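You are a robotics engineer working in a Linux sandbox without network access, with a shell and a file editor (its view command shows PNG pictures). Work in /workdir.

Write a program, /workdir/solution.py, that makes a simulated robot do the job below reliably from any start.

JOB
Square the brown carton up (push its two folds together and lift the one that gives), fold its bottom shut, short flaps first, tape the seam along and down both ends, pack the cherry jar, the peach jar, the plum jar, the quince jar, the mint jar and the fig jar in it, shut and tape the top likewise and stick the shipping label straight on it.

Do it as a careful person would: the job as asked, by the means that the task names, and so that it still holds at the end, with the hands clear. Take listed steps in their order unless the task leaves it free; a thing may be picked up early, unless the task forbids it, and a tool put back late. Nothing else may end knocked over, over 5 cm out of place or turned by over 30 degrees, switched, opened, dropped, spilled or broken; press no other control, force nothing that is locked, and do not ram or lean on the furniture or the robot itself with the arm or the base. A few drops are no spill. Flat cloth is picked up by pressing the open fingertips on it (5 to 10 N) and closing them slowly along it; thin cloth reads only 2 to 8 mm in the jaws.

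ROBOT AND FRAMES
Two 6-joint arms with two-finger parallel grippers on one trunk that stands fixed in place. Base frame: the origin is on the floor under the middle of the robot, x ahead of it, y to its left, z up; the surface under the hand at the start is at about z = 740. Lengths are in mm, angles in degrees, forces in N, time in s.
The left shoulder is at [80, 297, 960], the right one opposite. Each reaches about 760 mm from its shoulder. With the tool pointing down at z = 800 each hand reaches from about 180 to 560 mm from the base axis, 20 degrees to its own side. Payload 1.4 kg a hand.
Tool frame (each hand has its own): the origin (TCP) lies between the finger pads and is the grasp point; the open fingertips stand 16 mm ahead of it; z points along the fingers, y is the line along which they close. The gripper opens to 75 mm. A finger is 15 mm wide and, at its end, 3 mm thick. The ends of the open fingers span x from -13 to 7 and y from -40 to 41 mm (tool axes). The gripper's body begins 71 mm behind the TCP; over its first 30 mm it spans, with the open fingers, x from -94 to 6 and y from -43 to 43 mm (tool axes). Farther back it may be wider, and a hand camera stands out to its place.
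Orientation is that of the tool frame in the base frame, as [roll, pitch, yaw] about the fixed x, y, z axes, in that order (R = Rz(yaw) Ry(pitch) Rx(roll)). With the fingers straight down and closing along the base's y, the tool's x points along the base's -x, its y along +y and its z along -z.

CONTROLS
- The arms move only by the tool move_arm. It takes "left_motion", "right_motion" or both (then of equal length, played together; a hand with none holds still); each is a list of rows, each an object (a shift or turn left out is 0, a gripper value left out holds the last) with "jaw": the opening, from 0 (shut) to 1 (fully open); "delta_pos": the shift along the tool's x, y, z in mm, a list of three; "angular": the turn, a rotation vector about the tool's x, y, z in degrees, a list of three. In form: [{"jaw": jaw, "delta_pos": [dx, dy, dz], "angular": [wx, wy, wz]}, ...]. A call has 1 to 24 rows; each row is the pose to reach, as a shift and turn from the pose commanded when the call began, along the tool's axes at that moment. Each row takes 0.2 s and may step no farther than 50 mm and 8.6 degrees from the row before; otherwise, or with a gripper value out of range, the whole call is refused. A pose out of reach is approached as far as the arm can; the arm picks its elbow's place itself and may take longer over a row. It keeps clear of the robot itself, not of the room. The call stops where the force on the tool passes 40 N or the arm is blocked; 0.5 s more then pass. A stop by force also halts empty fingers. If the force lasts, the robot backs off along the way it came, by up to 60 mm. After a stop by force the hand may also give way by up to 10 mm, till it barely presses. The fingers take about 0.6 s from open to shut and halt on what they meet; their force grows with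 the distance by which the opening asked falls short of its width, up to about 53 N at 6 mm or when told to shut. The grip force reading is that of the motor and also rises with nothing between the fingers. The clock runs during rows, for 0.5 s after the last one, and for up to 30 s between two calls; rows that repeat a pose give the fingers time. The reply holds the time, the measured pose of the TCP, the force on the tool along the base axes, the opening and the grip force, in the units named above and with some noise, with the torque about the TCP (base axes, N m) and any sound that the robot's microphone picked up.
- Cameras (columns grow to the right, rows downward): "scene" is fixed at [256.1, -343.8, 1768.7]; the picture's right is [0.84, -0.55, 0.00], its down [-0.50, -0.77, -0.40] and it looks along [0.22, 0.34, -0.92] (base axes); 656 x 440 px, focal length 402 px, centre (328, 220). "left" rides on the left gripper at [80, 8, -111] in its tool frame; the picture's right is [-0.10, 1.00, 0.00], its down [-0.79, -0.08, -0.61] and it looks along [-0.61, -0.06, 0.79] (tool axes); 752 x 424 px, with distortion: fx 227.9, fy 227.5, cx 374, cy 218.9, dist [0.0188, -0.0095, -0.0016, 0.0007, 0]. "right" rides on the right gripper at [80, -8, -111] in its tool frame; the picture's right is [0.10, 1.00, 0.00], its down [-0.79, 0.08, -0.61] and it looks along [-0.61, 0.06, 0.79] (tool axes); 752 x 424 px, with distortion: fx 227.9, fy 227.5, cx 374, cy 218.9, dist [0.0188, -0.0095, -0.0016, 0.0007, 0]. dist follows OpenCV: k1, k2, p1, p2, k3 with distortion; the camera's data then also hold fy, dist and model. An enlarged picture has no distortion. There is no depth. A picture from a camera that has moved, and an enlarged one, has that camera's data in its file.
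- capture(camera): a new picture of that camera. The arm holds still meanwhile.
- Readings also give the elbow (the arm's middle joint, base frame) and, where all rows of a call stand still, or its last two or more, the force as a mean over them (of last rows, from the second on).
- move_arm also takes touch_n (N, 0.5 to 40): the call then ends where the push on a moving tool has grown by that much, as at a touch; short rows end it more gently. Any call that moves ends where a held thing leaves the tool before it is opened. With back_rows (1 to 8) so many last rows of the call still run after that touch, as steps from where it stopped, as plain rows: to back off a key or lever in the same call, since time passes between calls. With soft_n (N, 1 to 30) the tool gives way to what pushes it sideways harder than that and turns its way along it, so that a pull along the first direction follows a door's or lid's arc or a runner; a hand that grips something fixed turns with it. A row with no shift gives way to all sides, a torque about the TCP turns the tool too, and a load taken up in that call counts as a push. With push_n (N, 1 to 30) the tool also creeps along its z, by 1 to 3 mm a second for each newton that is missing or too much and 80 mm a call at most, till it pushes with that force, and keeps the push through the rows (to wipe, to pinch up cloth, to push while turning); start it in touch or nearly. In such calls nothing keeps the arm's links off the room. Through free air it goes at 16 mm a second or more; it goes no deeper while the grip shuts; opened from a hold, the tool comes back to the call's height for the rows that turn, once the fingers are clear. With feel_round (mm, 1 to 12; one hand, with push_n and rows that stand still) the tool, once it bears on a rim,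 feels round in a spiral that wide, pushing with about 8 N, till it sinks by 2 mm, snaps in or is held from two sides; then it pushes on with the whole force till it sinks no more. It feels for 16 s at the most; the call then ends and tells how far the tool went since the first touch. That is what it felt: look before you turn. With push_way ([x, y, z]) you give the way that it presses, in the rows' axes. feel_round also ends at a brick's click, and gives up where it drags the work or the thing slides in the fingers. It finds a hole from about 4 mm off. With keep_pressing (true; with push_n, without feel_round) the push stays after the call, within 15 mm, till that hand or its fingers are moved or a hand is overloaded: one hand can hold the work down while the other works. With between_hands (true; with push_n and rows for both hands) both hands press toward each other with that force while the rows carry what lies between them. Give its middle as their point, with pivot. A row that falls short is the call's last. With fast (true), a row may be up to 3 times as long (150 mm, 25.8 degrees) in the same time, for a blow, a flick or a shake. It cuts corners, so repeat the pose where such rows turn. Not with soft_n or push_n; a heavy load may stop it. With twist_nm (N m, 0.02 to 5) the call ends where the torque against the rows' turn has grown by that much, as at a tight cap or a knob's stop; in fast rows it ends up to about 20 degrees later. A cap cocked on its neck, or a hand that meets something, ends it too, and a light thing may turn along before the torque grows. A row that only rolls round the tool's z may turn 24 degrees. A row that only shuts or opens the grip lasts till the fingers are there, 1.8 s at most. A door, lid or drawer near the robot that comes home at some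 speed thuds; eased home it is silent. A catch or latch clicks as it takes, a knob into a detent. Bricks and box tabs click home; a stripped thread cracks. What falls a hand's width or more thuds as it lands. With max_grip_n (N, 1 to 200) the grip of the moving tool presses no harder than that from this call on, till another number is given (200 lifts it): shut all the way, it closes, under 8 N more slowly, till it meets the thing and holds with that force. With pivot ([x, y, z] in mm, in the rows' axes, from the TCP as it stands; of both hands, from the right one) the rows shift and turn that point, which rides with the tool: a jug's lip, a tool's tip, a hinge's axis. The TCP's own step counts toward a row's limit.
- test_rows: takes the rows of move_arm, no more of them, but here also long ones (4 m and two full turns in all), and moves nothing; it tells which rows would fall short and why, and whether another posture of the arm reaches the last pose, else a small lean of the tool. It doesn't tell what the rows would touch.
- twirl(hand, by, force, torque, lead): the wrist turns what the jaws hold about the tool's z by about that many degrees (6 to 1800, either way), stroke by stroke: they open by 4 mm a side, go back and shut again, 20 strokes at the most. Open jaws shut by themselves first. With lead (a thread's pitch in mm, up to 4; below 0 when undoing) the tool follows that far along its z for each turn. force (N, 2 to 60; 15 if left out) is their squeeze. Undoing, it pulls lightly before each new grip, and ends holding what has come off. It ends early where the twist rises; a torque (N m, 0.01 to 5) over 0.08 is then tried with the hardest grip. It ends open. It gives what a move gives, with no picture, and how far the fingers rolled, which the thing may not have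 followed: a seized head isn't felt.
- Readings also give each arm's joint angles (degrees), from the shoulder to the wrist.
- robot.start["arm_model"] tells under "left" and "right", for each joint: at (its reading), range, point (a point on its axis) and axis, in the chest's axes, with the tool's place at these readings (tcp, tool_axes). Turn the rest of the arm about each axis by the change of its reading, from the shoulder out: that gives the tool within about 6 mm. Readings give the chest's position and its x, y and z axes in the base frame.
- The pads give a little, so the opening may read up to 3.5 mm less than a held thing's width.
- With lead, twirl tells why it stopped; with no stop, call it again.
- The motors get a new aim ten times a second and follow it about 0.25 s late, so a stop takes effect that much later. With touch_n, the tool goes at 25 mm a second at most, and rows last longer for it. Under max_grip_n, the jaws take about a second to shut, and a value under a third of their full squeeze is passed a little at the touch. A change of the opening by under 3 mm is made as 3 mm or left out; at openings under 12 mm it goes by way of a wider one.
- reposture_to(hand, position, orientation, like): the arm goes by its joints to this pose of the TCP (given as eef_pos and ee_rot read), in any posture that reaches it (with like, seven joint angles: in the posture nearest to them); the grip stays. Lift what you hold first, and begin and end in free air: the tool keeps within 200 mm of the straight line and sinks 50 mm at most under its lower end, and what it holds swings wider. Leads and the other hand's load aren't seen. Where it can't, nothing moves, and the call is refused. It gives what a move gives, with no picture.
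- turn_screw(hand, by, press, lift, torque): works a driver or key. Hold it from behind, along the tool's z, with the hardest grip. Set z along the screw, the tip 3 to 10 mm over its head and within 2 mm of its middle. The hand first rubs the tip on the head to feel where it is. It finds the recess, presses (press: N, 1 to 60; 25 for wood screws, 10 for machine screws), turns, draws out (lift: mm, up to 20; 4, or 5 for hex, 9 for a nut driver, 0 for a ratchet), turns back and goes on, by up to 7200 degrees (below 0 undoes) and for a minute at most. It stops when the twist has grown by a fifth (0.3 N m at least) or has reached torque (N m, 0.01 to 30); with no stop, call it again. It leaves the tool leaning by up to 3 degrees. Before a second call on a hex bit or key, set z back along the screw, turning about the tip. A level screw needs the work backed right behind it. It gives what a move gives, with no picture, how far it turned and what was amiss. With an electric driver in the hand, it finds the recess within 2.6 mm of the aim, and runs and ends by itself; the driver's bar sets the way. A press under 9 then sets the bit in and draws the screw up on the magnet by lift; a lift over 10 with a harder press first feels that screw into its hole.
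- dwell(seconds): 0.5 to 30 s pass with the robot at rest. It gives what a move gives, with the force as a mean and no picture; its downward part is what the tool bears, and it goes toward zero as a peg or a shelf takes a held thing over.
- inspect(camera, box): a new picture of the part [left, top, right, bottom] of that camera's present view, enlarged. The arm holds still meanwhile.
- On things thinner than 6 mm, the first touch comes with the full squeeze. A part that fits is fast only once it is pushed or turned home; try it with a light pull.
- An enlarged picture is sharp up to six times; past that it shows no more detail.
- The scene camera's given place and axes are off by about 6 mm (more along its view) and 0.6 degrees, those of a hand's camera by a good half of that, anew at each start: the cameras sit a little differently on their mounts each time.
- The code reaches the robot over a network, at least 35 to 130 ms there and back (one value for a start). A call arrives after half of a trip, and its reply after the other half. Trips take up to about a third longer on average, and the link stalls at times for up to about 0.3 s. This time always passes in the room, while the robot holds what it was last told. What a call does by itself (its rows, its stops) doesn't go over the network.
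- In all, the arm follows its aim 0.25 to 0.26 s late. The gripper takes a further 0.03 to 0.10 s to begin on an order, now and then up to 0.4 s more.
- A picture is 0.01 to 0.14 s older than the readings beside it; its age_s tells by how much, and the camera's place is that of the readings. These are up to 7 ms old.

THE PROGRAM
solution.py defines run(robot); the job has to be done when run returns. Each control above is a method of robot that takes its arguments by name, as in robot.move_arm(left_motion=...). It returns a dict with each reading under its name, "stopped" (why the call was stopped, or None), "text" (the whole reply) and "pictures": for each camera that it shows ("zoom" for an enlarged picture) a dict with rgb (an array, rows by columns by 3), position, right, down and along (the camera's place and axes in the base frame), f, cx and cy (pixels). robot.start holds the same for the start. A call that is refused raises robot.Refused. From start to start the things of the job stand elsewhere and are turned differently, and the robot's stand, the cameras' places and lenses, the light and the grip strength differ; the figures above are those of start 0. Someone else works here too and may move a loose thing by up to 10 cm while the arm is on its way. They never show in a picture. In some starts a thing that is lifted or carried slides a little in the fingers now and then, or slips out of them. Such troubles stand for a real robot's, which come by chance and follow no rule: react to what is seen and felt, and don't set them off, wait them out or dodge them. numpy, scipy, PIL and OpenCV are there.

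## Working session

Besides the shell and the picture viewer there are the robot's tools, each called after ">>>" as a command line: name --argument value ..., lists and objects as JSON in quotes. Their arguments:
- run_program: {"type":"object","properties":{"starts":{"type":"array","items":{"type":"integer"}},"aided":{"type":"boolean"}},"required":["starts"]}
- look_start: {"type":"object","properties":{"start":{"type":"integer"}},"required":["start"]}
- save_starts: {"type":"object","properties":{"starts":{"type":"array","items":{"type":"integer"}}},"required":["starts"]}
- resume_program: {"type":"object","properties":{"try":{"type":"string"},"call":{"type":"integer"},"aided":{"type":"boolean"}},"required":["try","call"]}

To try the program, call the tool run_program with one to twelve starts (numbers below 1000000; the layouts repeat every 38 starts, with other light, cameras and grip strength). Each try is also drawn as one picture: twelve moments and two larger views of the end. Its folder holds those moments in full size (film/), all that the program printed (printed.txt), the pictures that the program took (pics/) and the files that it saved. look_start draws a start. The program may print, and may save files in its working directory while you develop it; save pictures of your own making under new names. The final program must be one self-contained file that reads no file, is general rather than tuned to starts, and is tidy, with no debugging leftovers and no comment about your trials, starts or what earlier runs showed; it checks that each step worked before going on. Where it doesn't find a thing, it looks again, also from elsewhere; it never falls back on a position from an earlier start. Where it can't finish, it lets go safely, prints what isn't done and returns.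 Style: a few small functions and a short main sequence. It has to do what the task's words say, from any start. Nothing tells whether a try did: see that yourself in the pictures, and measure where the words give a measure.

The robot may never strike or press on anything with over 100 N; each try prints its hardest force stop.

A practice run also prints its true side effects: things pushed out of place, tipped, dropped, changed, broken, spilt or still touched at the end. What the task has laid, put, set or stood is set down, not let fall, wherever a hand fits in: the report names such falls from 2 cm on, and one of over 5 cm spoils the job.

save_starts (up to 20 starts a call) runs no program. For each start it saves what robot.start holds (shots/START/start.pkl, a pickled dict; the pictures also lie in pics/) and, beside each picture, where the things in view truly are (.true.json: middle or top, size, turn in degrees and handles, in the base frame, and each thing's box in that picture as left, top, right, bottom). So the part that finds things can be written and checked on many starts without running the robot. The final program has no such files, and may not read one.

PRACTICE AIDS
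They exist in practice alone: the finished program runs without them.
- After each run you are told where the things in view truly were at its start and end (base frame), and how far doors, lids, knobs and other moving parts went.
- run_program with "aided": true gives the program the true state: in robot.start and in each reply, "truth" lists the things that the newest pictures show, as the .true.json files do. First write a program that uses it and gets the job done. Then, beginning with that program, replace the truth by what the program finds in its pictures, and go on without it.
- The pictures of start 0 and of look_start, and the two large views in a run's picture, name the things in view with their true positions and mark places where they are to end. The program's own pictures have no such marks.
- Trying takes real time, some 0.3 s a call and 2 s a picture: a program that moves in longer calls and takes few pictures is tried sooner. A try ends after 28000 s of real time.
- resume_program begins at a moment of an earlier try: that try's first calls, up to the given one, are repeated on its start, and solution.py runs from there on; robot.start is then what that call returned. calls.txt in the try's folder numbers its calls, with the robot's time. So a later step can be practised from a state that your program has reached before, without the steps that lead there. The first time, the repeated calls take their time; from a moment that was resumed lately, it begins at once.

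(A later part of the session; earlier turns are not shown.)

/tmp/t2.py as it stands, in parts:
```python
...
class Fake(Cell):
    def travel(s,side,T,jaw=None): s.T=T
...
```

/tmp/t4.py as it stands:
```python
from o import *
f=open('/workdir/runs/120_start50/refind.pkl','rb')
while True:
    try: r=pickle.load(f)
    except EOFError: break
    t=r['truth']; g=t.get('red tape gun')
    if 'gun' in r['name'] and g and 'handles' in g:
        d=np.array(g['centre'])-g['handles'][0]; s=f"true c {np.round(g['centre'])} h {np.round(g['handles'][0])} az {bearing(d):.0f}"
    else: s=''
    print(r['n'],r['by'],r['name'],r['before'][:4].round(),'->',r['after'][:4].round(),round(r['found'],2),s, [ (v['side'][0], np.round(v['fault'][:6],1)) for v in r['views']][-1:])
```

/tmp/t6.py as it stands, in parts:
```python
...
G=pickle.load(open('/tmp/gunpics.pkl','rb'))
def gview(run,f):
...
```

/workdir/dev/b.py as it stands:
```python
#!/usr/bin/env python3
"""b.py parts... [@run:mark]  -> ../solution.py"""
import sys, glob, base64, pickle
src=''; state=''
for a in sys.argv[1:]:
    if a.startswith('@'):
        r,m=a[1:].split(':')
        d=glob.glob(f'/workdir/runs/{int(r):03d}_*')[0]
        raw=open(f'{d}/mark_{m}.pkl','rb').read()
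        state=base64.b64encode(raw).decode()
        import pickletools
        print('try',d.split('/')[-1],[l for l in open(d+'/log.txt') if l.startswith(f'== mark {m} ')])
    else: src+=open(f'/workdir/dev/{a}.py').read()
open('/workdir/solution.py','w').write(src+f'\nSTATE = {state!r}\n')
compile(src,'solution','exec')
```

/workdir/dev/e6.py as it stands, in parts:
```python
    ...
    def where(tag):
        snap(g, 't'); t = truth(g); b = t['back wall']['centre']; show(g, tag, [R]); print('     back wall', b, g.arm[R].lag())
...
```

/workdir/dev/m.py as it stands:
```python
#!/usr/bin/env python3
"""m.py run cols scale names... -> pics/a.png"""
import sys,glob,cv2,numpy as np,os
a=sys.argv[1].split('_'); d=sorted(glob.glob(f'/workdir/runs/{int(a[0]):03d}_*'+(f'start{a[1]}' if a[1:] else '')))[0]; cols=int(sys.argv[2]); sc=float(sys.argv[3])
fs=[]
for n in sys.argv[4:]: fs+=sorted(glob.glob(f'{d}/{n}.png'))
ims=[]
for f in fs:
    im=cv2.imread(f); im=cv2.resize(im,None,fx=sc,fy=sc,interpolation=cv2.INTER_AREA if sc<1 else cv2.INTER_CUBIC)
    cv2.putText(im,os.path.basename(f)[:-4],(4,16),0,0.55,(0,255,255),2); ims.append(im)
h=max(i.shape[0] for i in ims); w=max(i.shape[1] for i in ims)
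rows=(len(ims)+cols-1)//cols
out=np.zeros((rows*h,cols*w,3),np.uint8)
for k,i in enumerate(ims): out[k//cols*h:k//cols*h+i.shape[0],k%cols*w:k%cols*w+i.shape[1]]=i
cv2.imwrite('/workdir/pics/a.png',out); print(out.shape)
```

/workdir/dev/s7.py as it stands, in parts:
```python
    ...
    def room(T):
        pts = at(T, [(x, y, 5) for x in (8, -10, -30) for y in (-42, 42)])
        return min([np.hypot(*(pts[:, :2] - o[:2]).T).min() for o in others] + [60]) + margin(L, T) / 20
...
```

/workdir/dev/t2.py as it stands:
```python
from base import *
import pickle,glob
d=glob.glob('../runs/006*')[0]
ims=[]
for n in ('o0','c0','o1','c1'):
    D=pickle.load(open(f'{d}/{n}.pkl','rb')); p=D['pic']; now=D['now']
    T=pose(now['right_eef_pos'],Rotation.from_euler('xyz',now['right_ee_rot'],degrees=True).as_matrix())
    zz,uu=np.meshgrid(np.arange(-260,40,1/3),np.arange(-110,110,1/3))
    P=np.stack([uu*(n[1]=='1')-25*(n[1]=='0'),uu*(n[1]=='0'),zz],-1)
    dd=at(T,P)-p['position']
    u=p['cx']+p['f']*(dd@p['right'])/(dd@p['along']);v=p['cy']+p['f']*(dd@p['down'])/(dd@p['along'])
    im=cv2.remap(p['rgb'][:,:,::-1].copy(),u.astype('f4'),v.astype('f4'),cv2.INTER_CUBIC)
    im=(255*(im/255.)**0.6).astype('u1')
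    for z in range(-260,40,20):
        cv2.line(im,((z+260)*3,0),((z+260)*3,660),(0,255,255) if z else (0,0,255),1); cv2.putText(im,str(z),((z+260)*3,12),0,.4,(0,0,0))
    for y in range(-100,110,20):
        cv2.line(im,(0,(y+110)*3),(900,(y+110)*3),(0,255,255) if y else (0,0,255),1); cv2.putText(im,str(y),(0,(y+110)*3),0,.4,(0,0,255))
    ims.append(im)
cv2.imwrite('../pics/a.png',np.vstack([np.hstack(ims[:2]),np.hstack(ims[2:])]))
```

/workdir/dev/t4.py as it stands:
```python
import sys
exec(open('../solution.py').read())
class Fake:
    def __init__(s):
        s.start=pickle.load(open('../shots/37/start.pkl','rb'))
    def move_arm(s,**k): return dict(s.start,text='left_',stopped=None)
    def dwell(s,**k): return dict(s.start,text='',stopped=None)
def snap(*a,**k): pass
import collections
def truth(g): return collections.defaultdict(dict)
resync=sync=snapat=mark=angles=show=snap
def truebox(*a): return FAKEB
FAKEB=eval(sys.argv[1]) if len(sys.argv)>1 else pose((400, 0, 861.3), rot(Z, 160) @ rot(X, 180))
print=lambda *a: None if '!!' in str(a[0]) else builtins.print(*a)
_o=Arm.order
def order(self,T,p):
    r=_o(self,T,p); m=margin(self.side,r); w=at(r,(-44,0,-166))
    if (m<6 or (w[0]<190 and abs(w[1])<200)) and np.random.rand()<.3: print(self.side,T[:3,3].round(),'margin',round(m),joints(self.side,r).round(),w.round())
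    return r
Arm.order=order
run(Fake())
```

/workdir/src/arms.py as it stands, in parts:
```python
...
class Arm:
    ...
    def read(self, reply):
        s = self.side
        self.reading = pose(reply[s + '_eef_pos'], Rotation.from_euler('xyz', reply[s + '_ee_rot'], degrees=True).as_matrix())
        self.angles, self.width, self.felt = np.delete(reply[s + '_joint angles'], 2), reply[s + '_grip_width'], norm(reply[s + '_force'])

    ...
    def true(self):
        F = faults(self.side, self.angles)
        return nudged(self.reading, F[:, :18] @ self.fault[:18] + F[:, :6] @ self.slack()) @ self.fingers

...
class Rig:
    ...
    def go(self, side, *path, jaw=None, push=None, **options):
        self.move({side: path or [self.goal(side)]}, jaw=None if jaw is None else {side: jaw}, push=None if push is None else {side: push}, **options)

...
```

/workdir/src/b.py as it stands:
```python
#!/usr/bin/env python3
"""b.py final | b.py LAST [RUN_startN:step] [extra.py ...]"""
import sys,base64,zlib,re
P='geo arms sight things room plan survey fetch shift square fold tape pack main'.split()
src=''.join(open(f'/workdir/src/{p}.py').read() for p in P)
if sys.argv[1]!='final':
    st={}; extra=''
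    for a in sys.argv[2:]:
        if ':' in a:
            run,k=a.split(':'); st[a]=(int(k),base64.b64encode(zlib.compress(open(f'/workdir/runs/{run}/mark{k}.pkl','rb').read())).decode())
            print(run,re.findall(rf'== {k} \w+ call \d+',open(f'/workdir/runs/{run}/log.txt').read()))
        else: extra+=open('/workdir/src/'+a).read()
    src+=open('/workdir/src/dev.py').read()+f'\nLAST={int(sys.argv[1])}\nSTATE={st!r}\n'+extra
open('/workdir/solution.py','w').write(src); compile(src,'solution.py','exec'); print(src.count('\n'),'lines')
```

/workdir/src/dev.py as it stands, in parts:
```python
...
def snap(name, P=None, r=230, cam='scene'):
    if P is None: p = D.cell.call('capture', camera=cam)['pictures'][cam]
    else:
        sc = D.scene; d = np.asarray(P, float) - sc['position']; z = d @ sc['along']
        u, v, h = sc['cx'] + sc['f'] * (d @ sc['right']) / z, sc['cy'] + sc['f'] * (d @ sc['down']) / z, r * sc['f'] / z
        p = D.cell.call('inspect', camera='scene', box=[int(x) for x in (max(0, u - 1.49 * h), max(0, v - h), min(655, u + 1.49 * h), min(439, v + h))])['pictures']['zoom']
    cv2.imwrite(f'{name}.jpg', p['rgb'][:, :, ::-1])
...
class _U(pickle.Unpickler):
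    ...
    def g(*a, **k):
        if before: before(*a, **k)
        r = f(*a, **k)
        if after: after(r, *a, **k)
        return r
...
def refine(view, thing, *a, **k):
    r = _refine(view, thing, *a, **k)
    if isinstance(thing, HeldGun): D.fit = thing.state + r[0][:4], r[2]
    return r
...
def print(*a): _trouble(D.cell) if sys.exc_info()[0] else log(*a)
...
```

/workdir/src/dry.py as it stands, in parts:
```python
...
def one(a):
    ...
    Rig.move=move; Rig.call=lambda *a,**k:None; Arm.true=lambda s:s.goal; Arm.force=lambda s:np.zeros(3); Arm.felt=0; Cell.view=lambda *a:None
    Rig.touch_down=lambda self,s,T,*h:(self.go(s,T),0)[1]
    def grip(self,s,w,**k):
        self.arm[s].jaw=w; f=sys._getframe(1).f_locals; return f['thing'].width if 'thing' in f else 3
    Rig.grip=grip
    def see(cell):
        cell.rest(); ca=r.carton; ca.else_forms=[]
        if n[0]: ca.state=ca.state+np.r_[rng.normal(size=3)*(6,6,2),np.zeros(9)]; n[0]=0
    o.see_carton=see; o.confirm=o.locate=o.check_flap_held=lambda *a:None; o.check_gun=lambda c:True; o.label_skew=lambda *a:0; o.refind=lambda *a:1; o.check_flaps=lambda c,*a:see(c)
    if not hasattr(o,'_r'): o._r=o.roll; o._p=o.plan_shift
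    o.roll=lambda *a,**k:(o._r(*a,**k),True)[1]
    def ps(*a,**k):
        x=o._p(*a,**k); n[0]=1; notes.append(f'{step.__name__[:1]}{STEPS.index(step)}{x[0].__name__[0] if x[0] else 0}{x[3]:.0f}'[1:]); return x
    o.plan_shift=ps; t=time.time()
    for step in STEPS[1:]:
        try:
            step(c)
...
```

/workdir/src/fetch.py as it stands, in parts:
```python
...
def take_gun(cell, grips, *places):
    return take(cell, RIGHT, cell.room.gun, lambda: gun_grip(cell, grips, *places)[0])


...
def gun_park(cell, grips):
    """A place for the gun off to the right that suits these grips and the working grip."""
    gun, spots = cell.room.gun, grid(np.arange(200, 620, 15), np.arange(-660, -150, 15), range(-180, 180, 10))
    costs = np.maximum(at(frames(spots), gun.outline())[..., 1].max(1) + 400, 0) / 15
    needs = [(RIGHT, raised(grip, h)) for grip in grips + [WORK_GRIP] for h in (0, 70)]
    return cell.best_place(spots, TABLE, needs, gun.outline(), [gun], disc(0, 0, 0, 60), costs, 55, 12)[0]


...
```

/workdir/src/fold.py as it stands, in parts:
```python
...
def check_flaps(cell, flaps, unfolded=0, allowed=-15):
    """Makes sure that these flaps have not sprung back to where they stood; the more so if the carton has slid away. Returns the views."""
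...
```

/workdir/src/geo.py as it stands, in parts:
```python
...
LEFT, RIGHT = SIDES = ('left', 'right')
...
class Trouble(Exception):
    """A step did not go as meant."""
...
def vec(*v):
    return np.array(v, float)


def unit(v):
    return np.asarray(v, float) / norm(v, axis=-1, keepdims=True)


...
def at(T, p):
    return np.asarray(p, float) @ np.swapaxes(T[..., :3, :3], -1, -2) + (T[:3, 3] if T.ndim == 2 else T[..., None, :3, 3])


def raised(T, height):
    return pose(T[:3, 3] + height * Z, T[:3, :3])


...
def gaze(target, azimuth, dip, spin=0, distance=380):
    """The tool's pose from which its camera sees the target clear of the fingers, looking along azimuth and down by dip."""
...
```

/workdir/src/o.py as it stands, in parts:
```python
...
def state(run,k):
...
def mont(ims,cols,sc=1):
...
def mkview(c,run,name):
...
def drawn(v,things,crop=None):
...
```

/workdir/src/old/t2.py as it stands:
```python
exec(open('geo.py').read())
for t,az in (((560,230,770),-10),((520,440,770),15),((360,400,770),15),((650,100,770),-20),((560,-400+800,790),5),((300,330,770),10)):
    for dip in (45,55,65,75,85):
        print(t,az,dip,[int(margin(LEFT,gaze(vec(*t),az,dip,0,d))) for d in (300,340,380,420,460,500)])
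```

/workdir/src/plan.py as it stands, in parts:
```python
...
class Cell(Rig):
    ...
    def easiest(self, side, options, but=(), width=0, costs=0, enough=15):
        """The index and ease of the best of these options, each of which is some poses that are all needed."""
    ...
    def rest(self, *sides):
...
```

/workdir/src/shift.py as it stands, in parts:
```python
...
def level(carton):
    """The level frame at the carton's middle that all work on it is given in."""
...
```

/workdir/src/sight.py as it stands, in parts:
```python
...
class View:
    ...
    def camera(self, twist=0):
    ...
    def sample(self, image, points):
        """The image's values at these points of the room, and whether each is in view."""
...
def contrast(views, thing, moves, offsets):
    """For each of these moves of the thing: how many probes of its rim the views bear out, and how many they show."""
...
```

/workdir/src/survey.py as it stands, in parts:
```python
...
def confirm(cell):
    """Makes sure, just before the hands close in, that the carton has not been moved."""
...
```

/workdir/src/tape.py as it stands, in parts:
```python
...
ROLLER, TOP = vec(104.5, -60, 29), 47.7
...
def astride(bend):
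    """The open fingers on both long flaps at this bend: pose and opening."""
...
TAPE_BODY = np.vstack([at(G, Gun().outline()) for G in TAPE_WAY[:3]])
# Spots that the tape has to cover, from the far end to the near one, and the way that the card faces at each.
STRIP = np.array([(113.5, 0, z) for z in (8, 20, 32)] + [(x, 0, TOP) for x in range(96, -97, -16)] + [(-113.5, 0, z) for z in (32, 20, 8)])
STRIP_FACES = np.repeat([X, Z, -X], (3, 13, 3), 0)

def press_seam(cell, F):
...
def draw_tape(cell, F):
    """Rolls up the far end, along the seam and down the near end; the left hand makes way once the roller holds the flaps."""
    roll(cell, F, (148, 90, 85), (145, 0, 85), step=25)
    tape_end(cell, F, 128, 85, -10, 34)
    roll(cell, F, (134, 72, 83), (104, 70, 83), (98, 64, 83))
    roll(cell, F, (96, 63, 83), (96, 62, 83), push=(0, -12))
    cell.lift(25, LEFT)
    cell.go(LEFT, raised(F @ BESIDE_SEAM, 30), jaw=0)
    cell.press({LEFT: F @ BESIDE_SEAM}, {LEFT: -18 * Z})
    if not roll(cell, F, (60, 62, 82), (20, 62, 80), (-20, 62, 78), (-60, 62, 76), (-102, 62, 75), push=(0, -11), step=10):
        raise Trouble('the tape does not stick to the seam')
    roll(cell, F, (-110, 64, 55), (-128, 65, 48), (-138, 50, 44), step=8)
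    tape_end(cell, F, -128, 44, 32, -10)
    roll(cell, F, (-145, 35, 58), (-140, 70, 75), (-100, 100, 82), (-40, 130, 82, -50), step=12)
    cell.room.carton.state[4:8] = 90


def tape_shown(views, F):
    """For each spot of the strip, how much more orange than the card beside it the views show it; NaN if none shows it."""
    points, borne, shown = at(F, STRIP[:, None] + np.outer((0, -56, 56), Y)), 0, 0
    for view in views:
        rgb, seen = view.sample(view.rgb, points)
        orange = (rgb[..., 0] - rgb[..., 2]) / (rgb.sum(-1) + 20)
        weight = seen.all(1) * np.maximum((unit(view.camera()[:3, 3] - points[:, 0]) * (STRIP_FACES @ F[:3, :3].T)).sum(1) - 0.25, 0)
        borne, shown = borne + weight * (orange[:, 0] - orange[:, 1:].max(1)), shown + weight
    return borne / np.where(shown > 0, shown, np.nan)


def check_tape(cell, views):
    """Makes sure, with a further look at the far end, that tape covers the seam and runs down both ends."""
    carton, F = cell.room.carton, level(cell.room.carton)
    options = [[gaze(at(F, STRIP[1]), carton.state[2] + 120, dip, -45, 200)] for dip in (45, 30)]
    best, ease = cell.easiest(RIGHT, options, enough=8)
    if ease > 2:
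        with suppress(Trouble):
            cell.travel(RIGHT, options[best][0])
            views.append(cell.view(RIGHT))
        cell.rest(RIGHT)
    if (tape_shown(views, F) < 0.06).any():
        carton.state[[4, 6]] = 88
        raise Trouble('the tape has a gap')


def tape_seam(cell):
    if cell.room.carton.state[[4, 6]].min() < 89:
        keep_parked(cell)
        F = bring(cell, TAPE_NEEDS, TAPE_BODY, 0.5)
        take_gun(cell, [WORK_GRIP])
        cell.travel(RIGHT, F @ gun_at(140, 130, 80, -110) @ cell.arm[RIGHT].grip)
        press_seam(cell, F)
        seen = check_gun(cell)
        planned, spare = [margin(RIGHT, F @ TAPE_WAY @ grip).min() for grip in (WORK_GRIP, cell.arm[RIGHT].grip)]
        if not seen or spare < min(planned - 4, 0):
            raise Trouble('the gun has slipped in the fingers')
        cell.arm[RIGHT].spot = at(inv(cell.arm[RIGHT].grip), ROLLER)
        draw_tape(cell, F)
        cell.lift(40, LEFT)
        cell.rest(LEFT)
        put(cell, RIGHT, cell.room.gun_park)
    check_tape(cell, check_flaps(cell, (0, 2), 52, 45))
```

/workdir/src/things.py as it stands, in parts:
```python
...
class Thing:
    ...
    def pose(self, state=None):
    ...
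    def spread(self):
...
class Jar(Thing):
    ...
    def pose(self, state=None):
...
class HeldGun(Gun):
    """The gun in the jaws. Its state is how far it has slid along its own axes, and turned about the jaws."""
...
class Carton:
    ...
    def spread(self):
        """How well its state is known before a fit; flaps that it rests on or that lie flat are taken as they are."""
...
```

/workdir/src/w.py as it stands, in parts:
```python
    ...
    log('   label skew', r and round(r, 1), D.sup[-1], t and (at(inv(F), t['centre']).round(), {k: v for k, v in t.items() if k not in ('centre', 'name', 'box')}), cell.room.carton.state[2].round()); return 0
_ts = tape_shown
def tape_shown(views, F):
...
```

```bash
cd /workdir/src; cat > /tmp/t9.py <<'E'
exec(open('/tmp/t6.py').read().split("if __name__")[0])
def fit(a,view):
    gun, states = HeldGun(a.true(), WORK_GRIP), spread((24, 0, 12, 36), (2, 1, 4, 2))
    borne, shown = contrast([view], gun, np.array([gun.pose(state) for state in states]) @ inv(gun.pose()), (2, 4))
    gun.state = states[(borne / (shown + 20)-np.abs(states[:,3]-1)/100).argmax()]
    change, _, support = refine(view, gun, np.diag(np.r_[10,3,15,6, np.zeros(48)] ** 2), reaches=(14, 10, 6, 4, 3, 2, 2))
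    gun.state=gun.state+change[:4]; return gun,support
ims=[]
for n in (722,727,757):
    a,v=gview('119_start51',f'/workdir/runs/119_start51/pics/{n}_right.png'); g,s=fit(a,v); print(n,g.state,s); ims.append(drawn(v,[g])[:260,200:560])
# how much the gun moves during a pass
for k in range(len(G)-1):
    if G[k][2] and G[k+1][0]==G[k][0] and not G[k+1][2]:
        A,B=[fit(*gview(g[0],g[1])) for g in G[k:k+2]]; d=B[0].state-A[0].state
        if np.abs(d).max()>3 or B[1]<.75: print(G[k][0],A[0].state,B[0].state,round(B[1],2))
mont(ims,3,1.4)
E
python3 -c "exec(open('/tmp/t9.py').read())"
```

```text
722 [ 5.6 -3.3 -4.   3.6] 0.9
727 [ 5.5 -3.3 -3.8  3.9] 0.8947368421052632
757 [ 5.7 -3.4 -3.6  4.2] 1.0
103_start19 [-2.9 -3.2  2.3  1. ] [ 1.6 -4.3  1.8  1. ] 1.0
108_start19 [ 0.7 -3.4  2.7  1.2] [12.4 -4.3  1.2  3.1] 1.0
108_start20 [ 2.1 -2.3 -0.1  1.6] [ 8.5 -2.2 -2.1  1.7] 1.0
108_start27 [-1.9 -1.4  2.3  1.1] [-2.2 -0.8 -5.2  3.9] 1.0
108_start27 [-3.  -1.3  0.5  1.7] [-2.4 -0.9 -3.4  3.4] 1.0
109_start0 [ 1.6 -1.8  1.8  1.6] [ 1.9 -1.7 -4.   3.2] 1.0
109_start16 [ 4.2 -2.7  3.3  1.1] [ 6.5 -2.5  0.2  1.9] 1.0
109_start30 [ 0.6 -1.6  1.3 -1. ] [ 7.4 -1.6  0.8  3.1] 1.0
109_start30 [ 1.  -1.3  1.6  0.2] [ 4.7 -1.6 -0.5  2.8] 1.0
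109_start33 [-6.2 -1.9 -5.5  0.7] [-6.8 -2.2 -5.5 -2.5] 1.0
109_start34 [ 9.8 -0.9  9.6  1.6] [  2.4  -1.3 -60.    1.2] 1.0
109_start34 [ 2.4 -0.1  7.9  0.8] [ 0.2 -0.7 11.7 -0.7] 0.89
112_start43 [ 4.9 -0.4 -3.1  2. ] [ 5.  -0.4 -7.5  4.2] 1.0
112_start46 [ 4.4 -0.8  7.6  1. ] [ 9.7 -0.9  6.9  0.7] 0.83
112_start50 [  0.6  -1.3 -10.7   6.5] [  1.8  -1.3 -15.6   9.2] 1.0
119_start51 [ 2.3 -3.6  2.   0.1] [ 6.4 -3.3  2.2  1.1] 1.0
119_start52 [-0.5 -1.2  1.4  0. ] [ 5.3 -0.9 -4.7  4.9] 1.0
119_start59 [-3.4 -3.4  6.7  1.5] [ 1.8 -3.5  5.9  2.2] 1.0
119_start59 [ 0.3 -3.5  4.7  1.8] [ 0.3 -3.5  1.6  3.2] 1.0
```

View /workdir/pics/a.png

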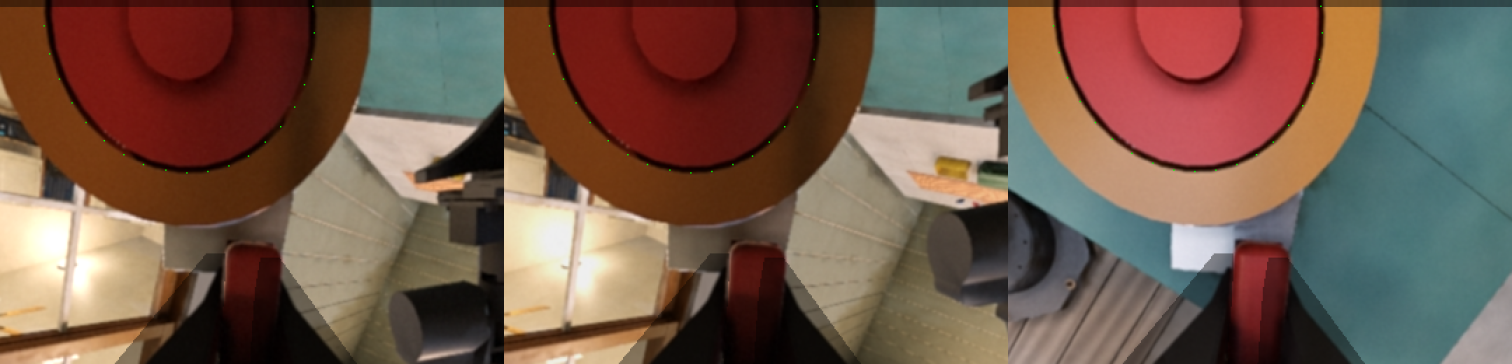

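```bash
cd /workdir/src; ls ../runs/120_start50/pics/*.png | head -8 | sed 's/.*\///' | tr '\n' ' '; python3 - <<'E'
import cv2,numpy as np
im=cv2.GaussianBlur(cv2.imread('/workdir/runs/120_start50/strip1_2.png').astype(float),(0,0),.8)
raw=cv2.imread('/workdir/runs/120_start50/strip1_2.png').astype(float)
b,g,r=raw.transpose(2,0,1); o=(r-b)/(r+g+b+20)
np.set_printoptions(linewidth=200)
for v in (110,117,125,133): print(v,(100*o[v,310:480:6]).round().astype(int))
print(raw[125,310:480:12,::-1].astype(int).tolist())
E
```

```text
775_zoom.png 776_left.png 777_right.png 779_right.png 781_zoom.png 788_left.png 789_right.png 793_right.png 110 [-13 -14 -15 -15 -14  -3  19  19  20  20  21  25  25  25  25  25  25  24  19  19  19  20  19  19  19  19  18  21  25]
117 [-12 -13 -15 -14  14  19  20  20  19  25  28  27  26  26  28  26  24  18  18  19  18  19  19  23  25  24  23  21  30]
125 [-12 -12   0  22  19  20  20  21  27  28  27  27  27  29  28  21  25  24  25  24  26  25  26  25  25  24  23  29  21]
133 [-7 28 23 22 23 24 26 28 29 29 28 29 29 28 19 22 24 25 24 24 25 24 25 25 25 25 30 23 19]
[[88, 137, 135], [57, 67, 58], [87, 68, 45], [85, 67, 42], [91, 63, 34], [94, 64, 36], [90, 63, 34], [89, 60, 32], [57, 42, 22], [58, 42, 22], [54, 39, 20], [54, 39, 20], [53, 39, 20], [48, 36, 20], [87, 66, 42]]
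```

```bash
cd /workdir/src; ./e <<'E'
fn('tape.py','check_tape','''def check_tape(cell):
    """Makes sure that tape covers the seam and runs down the near end; the far end is hidden and was checked by ear."""
    carton, views = cell.room.carton, check_flaps(cell, (0, 2), 52, 45)
    points, borne, shown = at(level(carton), STRIP[:, None] + np.outer((0, -56, 56), Y)), 0, 0
    for view in views:
        rgb, seen = view.sample(view.rgb, points)
        orange = (rgb[..., 0] - rgb[..., 2]) / (rgb.sum(-1) + 20)
        facing = (unit(view.camera()[:3, 3] - points[:, 0]) * (STRIP_FACES @ level(carton)[:3, :3].T)).sum(1)
        weight = seen.all(1) * np.maximum(facing - 0.25, 0)
        borne, shown = borne + weight * (orange[:, 0] - orange[:, 1:].max(1)), shown + weight
    if (borne < 0.06 * shown).any():
        carton.state[[4, 6]] = 88
        raise Trouble('the tape has a gap')
''')
fn('tape.py','tape_shown','')
sub('tape.py','''# Spots that the tape has to cover, from the far end to the near one, and the way that the card faces at each.
STRIP = np.array([(113.5, 0, z) for z in (8, 20, 32)] + [(x, 0, TOP) for x in range(96, -97, -16)] + [(-113.5, 0, z) for z in (32, 20, 8)])
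STRIP_FACES = np.repeat([X, Z, -X], (3, 13, 3), 0)''','''# Spots where the tape has to show more orange than the card beside it, and the way that the card faces at each.
STRIP = np.array([(x, 0, TOP) for x in range(96, -97, -16)] + [(-113.5, 0, z) for z in (32, 20, 8)])
STRIP_FACES = np.repeat([Z, -X], (13, 3), 0)''')
sub('tape.py',"    check_tape(cell, check_flaps(cell, (0, 2), 52, 45))","    check_tape(cell)")
sub('tape.py',"""        take_gun(cell, [WORK_GRIP])
""","""        take_gun(cell, [WORK_GRIP])
        cell.room.gun.state = cell.room.gun_park.copy()
""")
sub('tape.py',"push=(0, -11), step=10","push=(0, -14), step=10")
sub('tape.py',"(96, 62, 83), push=(0, -12))","(96, 62, 83), push=(0, -13))")
E
sed -n 48,100p tape.py; cat e
```

```text
def tape_end(cell, F, x, slope, first, last):
    """Rolls on the end wall at x from one height to another, and again harder if no tape comes."""
    way = -np.sign(x)
    for force in (7, 10):
        roll(cell, F, (x - 10 * way, first, slope))
        roll(cell, F, (x, first, slope), step=4)
        roll(cell, F, *[(x, first, slope)] * 2, push=(force * way, 0))
        if roll(cell, F, (x, last, slope), push=(force * way, 0)):
            return roll(cell, F, (x, last, slope), (x - 8 * way, last, slope))
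        roll(cell, F, (x - 10 * way, last, slope))
    raise Trouble('the tape does not stick to the end')


def draw_tape(cell, F):
    """Rolls up the far end, along the seam and down the near end; the left hand makes way once the roller holds the flaps."""
    roll(cell, F, (148, 90, 85), (145, 0, 85), step=25)
    tape_end(cell, F, 128, 85, -10, 34)
    roll(cell, F, (134, 72, 83), (104, 70, 83), (98, 64, 83))
    roll(cell, F, (96, 63, 83), (96, 62, 83), push=(0, -13))
    cell.lift(25, LEFT)
    cell.go(LEFT, raised(F @ BESIDE_SEAM, 30), jaw=0)
    cell.press({LEFT: F @ BESIDE_SEAM}, {LEFT: -18 * Z})
    if not roll(cell, F, (60, 62, 82), (20, 62, 80), (-20, 62, 78), (-60, 62, 76), (-102, 62, 75), push=(0, -14), step=10):
        raise Trouble('the tape does not stick to the seam')
    roll(cell, F, (-110, 64, 55), (-128, 65, 48), (-138, 50, 44), step=8)
    tape_end(cell, F, -128, 44, 32, -10)
    roll(cell, F, (-145, 35, 58), (-140, 70, 75), (-100, 100, 82), (-40, 130, 82, -50), step=12)
    cell.room.carton.state[4:8] = 90





def check_tape(cell):
    """Makes sure that tape covers the seam and runs down the near end; the far end is hidden and was checked by ear."""
    carton, views = cell.room.carton, check_flaps(cell, (0, 2), 52, 45)
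    points, borne, shown = at(level(carton), STRIP[:, None] + np.outer((0, -56, 56), Y)), 0, 0
    for view in views:
        rgb, seen = view.sample(view.rgb, points)
        orange = (rgb[..., 0] - rgb[..., 2]) / (rgb.sum(-1) + 20)
        facing = (unit(view.camera()[:3, 3] - points[:, 0]) * (STRIP_FACES @ level(carton)[:3, :3].T)).sum(1)
        weight = seen.all(1) * np.maximum(facing - 0.25, 0)
        borne, shown = borne + weight * (orange[:, 0] - orange[:, 1:].max(1)), shown + weight
    if (borne < 0.06 * shown).any():
        carton.state[[4, 6]] = 88
        raise Trouble('the tape has a gap')


def tape_seam(cell):
    if cell.room.carton.state[[4, 6]].min() < 89:
        keep_parked(cell)
        F = bring(cell, TAPE_NEEDS, TAPE_BODY, 0.5)
        take_gun(cell, [WORK_GRIP])
#!/bin/bash
cd /workdir/src; (echo 'from ed import *'; cat) | OMP_NUM_THREADS=1 python3 -
```

```bash
cd /workdir/src; python3 - <<'E'
import re
s=open('tape.py').read().replace('\n\n\n\n\n\n','\n\n\n').replace("orange[:, 1:].max(1)","orange[:, 1:].mean(1)").replace('0.06 * shown','0.07 * shown'); open('tape.py','w').write(s)
s=open('w.py').read(); s=s[:s.index('_ts = tape_shown')]
s+='''_ct = check_tape
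def check_tape(cell):
    _ct(cell); carton = cell.room.carton; F = level(carton)
    options = [[gaze(at(F, vec(113.5, 0, 20)), carton.state[2] + 120, dip, -45, 200)] for dip in (45, 30)]
    best, ease = cell.easiest(RIGHT, options, enough=8)
    if ease > 2 and FAR:
        with suppress(Trouble): cell.travel(RIGHT, options[best][0]); snap(f'far{D.n}', cam='right')
        cell.rest(RIGHT)
FAR = 1
'''
open('w.py','w').write(s)
E
cat /tmp/t2.py
```

```text
from o import *
np.set_printoptions(precision=0)
def pairs(run):
    fs=sorted(glob.glob(f'/workdir/runs/{run}/pics/*t.png'),key=lambda f:int(f.split('/')[-1].split('_')[0])); nm=[f.split('/')[-1][:-4] for f in fs]; n=[int(a.split('_')[0]) for a in nm]
    return [nm[k+1:k+3] for k in range(1,len(fs)-2) if n[k]-n[k-1]>=25 and n[k]>230 and 'right' in nm[k] and 'right' in nm[k-1] and 'left' in nm[k+1]]
class Fake(Cell):
    def travel(s,side,T,jaw=None): s.T=T
    def view(s,side): return None
for d in sorted(glob.glob('/workdir/runs/1[01][289]_start*/mark12.pkl')):
    run=d.split('/')[3]; ps=pairs(run)
    if len(ps)!=2: print(run,ps); continue
    for k,p in zip((7,12),ps):
        c=state(run,k); F=level(c.room.carton); vs=[mkview(c,run,n) for n in p]; s=tape_shown(vs,F)*100
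        c.__class__=Fake; far=at(F,STRIP[1]); c.look(RIGHT,far,280,wrapped(c.room.carton.state[2]+130-bearing(far-SHOULDER[RIGHT])),40)
        print(run,k,'seam %.0f..%.0f nan %d'%(np.nanmin(s[3:16]),np.nanmax(s[3:16]),np.isnan(s[3:16]).sum()),'near',s[16:],'far facing %.2f ease %.0f'%(unit(at(c.T,LENS)-far)@F[:3,0],c.ease(RIGHT,c.T)))
```

```bash
cd /workdir/src; cat > /tmp/t2.py <<'E'
from o import *
import o
np.set_printoptions(precision=0)
def pairs(run):
    fs=sorted(glob.glob(f'/workdir/runs/{run}/pics/*t.png'),key=lambda f:int(f.split('/')[-1].split('_')[0])); nm=[f.split('/')[-1][:-4] for f in fs]; n=[int(a.split('_')[0]) for a in nm]
    return [nm[k+1:k+3] for k in range(1,len(fs)-2) if n[k]-n[k-1]>=25 and n[k]>230 and 'right' in nm[k] and 'right' in nm[k-1] and 'left' in nm[k+1]]
lo=[]
for d in sorted(glob.glob('/workdir/runs/1[01][289]_start*/mark12.pkl')):
    run=d.split('/')[3]; ps=pairs(run)
    if len(ps)!=2: continue
    for k,p in zip((7,12),ps):
        c=state(run,k); carton=c.room.carton; views=[mkview(c,run,n) for n in p]
        points, borne, shown = at(level(carton), STRIP[:, None] + np.outer((0, -56, 56), Y)), 0, 0
        for view in views:
            rgb, seen = view.sample(view.rgb, points)
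            orange = (rgb[..., 0] - rgb[..., 2]) / (rgb.sum(-1) + 20)
            facing = (unit(view.camera()[:3, 3] - points[:, 0]) * (STRIP_FACES @ level(carton)[:3, :3].T)).sum(1)
            weight = seen.all(1) * np.maximum(facing - 0.25, 0)
            borne, shown = borne + weight * (orange[:, 0] - orange[:, 1:].mean(1)), shown + weight
        s=100*borne/np.where(shown>0,shown,np.nan); lo.append((np.nanmin(s[:13]),np.nanmin(s[13:]),np.isnan(s).sum()))
        if np.nanmin(s)<14: print(run,k,s)
print(np.sort(np.array(lo),0).T[:,:12],len(lo),np.array(lo)[:,2].max())
E
python3 -c "exec(open('/tmp/t2.py').read())"; cat > x20.py <<'E'
RIPS = 1
def stick_label(cell):
    if not getattr(D, 'again', 0):
        D.again = 1; cell.room.carton.state[[4, 6]] = 88
    tape_seam(cell)
E
./b.py 12 112_start50:12 w.py x20.py
```

```text
109_start34 7 [18. 20. 20. 21. 20. 20. 20. 21. 21. 20. 20. 20. 20.  3.  3.  2.]
[[16. 17. 18. 18. 19. 19. 19. 19. 20. 20. 20. 20.]
 [ 2. 16. 19. 19. 20. 20. 20. 21. 21. 21. 21. 21.]
 [ 0.  0.  0.  0.  0.  0.  0.  0.  0.  0.  0.  0.]] 52 3.0
112_start50 ['== 12 stick_label call 717']
2383 lines
```

>>> resume_program --try "112_start50" --call 717 --aided true

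```text
start 50: the program ran to its end; ended at 1860 s after 149 calls; force stops 0; side effects: none; picture: runs/121_start50/film.png
truly, at the start (base frame, mm): cherry jar middle [492.0, 340.0, 770.0], turned 35.0 degrees; brown carton inside top [359.0, 161.0, 818.0], turned -117.0 degrees; peach jar middle [247.0, 313.0, 770.0], turned 61.0 degrees; plum jar middle [250.0, 207.0, 770.0], turned -72.0 degrees; quince jar middle [406.0, 483.0, 770.0], turned 177.0 degrees; mint jar middle [540.0, 485.0, 770.0], turned -125.0 degrees; fig jar middle [352.0, 370.0, 770.0], turned 63.0 degrees; shipping label middle [389.0, -437.0, 815.0], turned -109.0 degrees; brown carton back bottom flap middle [252.0, 47.0, 751.0], turned to 0.0 degrees (shut 90.0, open 0.0); brown carton back wall middle [327.0, 9.0, 751.0], turned to 178.0 degrees (shut 90.0, open 0.0); brown carton back top flap middle [401.0, -29.0, 751.0], turned to 0.0 degrees (shut 90.0, open 0.0); brown carton front bottom flap middle [320.0, 181.0, 742.0], turned to 0.0 degrees (shut 90.0, open 0.0); brown carton left bottom flap middle [339.0, 210.0, 748.0], turned to 0.0 degrees (shut 90.0, open 0.0); brown carton left wall middle [410.0, 174.0, 748.0], turned to 2.0 degrees (shut 90.0, open 0.0); brown carton front top flap middle [469.0, 105.0, 742.0], turned to 0.0 degrees (shut 90.0, open 0.0); brown carton left top flap middle [482.0, 138.0, 748.0], turned to 0.0 degrees (shut 90.0, open 0.0)
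truly, at the end (base frame, mm): brown carton middle [523.0, 62.0, 787.0], turned -34.0 degrees; shipping label middle [389.0, -437.0, 815.0], turned -109.0 degrees; brown carton left top flap middle [423.0, 39.0, 829.0], turned to 90.0 degrees (shut 90.0, open 0.0); brown carton left wall middle [390.0, 59.0, 787.0], turned to 87.4 degrees (shut 90.0, open 0.0); brown carton back top flap middle [464.0, -37.0, 833.0], turned to 90.1 degrees (shut 90.0, open 0.0); brown carton back wall middle [443.0, -69.0, 787.0], turned to 92.6 degrees (shut 90.0, open 0.0); label feeder middle [413.0, -445.0, 777.0], turned -109.0 degrees; brown carton front top flap middle [502.0, 31.0, 833.0], turned to 90.3 degrees (shut 90.0, open 0.0); brown carton right top flap middle [543.0, -45.0, 829.0], turned to 90.0 degrees (shut 90.0, open 0.0); brown carton right wall middle [576.0, -65.0, 787.0], turned to 87.4 degrees (shut 90.0, open 0.0)
truly, parts that move: brown carton back bottom flap turns from 90 (shut) to 0 (open) degrees: 0 at the start, 0 to 90 on the way, 90 at the end; brown carton back wall turns from 90 (shut) to 0 (open) degrees: 178 at the start, 92.6 to 178 on the way, 92.6 at the end; brown carton back top flap turns from 90 (shut) to 0 (open) degrees: 0 at the start, 0 to 90.3 on the way, 90.1 at the end; brown carton front bottom flap turns from 90 (shut) to 0 (open) degrees: 0 at the start, 0 to 0 on the way, 0 at the end; brown carton left bottom flap turns from 90 (shut) to 0 (open) degrees: 0 at the start, 0 to 0 on the way, 0 at the end; brown carton left wall turns from 90 (shut) to 0 (open) degrees: 2 at the start, 2 to 87.4 on the way, 87.4 at the end; brown carton front top flap turns from 90 (shut) to 0 (open) degrees: 0 at the start, 0 to 90.3 on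 the way, 90.3 at the end; brown carton left top flap turns from 90 (shut) to 0 (open) degrees: 0 at the start, 0 to 90 on the way, 90 at the end
```

```bash
cd /workdir/runs/121_start50; cut -c1-250 log.txt; ls *.jpg
```

```text
== 12 stick_label call 717 t 0
 at [475 -5 -34] ease 8
TROUBLE 1 the carton was moved confirm:1162 < press_seam:1919 < tape_seam:1984 < stick_label:2383
 [732] | l [434 24 897] off [-1 2 -1] P[1 -1 -0] w64.1 | r [536 -166 1095] off [-1 1 1] P[1 2 0] w21.8
 [733] tr1 est [461 5 -35 99 89 90 81 90] sup [0.84, 0.85, 0.83] true [483 -3 787] az -33 up 1.00 btf:90 bw:93 ftf:90 ltf:90 lw:87 rtf:90 rw:87
 put tape gun r [545 -540 30] -> [545 -540 30] w 21.8
 gun in hand [1 -2.7 2.2 0.6] 1.0 rest pitch -0.4 [-122 -29 26]
 at [478 -4 -34] ease 8
 [758] STOP stopped in row 5 (right hand): the held thing left the tool; the commanded pose is no []
TROUBLE 2 stopped in row 5 (right hand): the held thing left check:340 < travel:1012 < tape_seam:1983 < stick_label:2383
 [760] | l [278 227 1067] off [-0 -0 -0] P[0 -0 -0] w0.0 | r [508 -592 855] off [-0 -0 -0] P[-1 -1 -5] w0.0
 [761] tr2 est [478 -4 -34 93 89 90 81 90] sup [0.83, 0.91, 0.87] true [483 -2 787] az -32 up 1.00 btf:90 bw:93 ftf:90 ltf:90 lw:87
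 truth {'label': [389.0, -437.0, 815.0], 'gun': [519.0, -604.0, 769.0], 'feeder': [413.0, -445.0, 777.0]}
 at [475 -7 -34] ease 8
TROUBLE 3 the carton was moved confirm:1162 < press_seam:1919 < tape_seam:1984 < stick_label:2383
 [787] | l [432 22 897] off [-3 2 -0] P[2 -1 -1] w64.0 | r [535 -168 1099] off [-2 1 0] P[1 1 1] w21.8
 [788] tr3 est [461 4 -35 99 89 90 80 93] sup [0.93, 0.84, 0.82] true [483 -3 787] az -33 up 1.00 btf:90 bw:93 ftf:90 ltf:90 lw:87 rtf:90 rw:87
 put tape gun r [545 -540 30] -> [545 -540 30] w 21.8
 gun in hand [1.1 -3.1 4.4 0.5] 1.0 rest pitch -0.9 [-121 -29 25]
 at [476 -4 -34] ease 8
 gun in hand [-1.1 -1.6 4.2 1.2] 1.0 rest pitch -0.5 [-130 -19 24]
 [827] heard: rip
 [828] heard: snap, rip
 [831] heard: rip
 [837] heard: rip, rip, rip, rip
 [841] heard: rip
 [842] heard: rip, snap, rip
 [844] heard: snap
 tape [126 2 34]P7r1 [-87 -4 57]P4r4 [-125 7 -1]P7r2
 put tape gun r [545 -540 30] -> [545 -540 30] w 21.8
 gun in hand [-0.1 -2 -1.2 -0.7] 1.0 rest pitch -0.1 [-122 -28 24]
 likelier (0, 2) 52 -154
 [866] s12 est [476 -5 -34 93 90 90 90 90] sup [0.85, 0.84, 0.91] true [483 -3 787] az -33 up 1.00 btf:90 bw:93 ftf:90 ltf:90 lw:87 rtf:90 rw:87
== 13 end call 866 t 1860 mem 170864 cpu 24
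far863.jpg
q847.jpg
s12.jpg
tr1.jpg
tr2.jpg
tr3.jpg
v1_0.jpg
v1_1.jpg
v1_2.jpg
v1_3.jpg
v2_0.jpg
v2_1.jpg
v2_2.jpg
v2_3.jpg
v3_0.jpg
v3_1.jpg
v3_2.jpg
v3_3.jpg
```

```bash
cd /workdir/src; ./e <<'E'
fn('tape.py','press_seam','''def press_seam(cell, F):
    """Presses both long flaps down. Flaps that are down already show too little from so near to confirm the carton's place."""
    risen = cell.room.carton.state[[4, 6]].min()
    T, opening = astride(min(risen, 60))
    cell.travel(LEFT, raised(F @ T, 30), jaw=opening)
    if risen < 80:
        confirm(cell)
    for bend in np.linspace(min(risen, 60), 90, 4):
        T, opening = astride(bend)
        cell.go(LEFT, F @ T, jaw=opening, push=-0.5 * max(bend - 45, 0) * Z, step=6)
''')
E
sed -i 's/o.check_flaps=lambda c,\*a:see(c)/o.check_flaps=lambda c,*a:see(c); o.check_tape=lambda c:see(c)/' dry.py
./m.py 2 1.1 '121_start50/far*' '121_start50/s12'; OMP_NUM_THREADS=1 OPENBLAS_NUM_THREADS=1 timeout 400 python3 dry.py 1 13 | cut -c1-250; ./b.py 13 w.py
```

```text
 13 175s 3d17 4c20 5c9 7h18 7h9 7h14 8c18 9c13 10c7 | 
2380 lines
```

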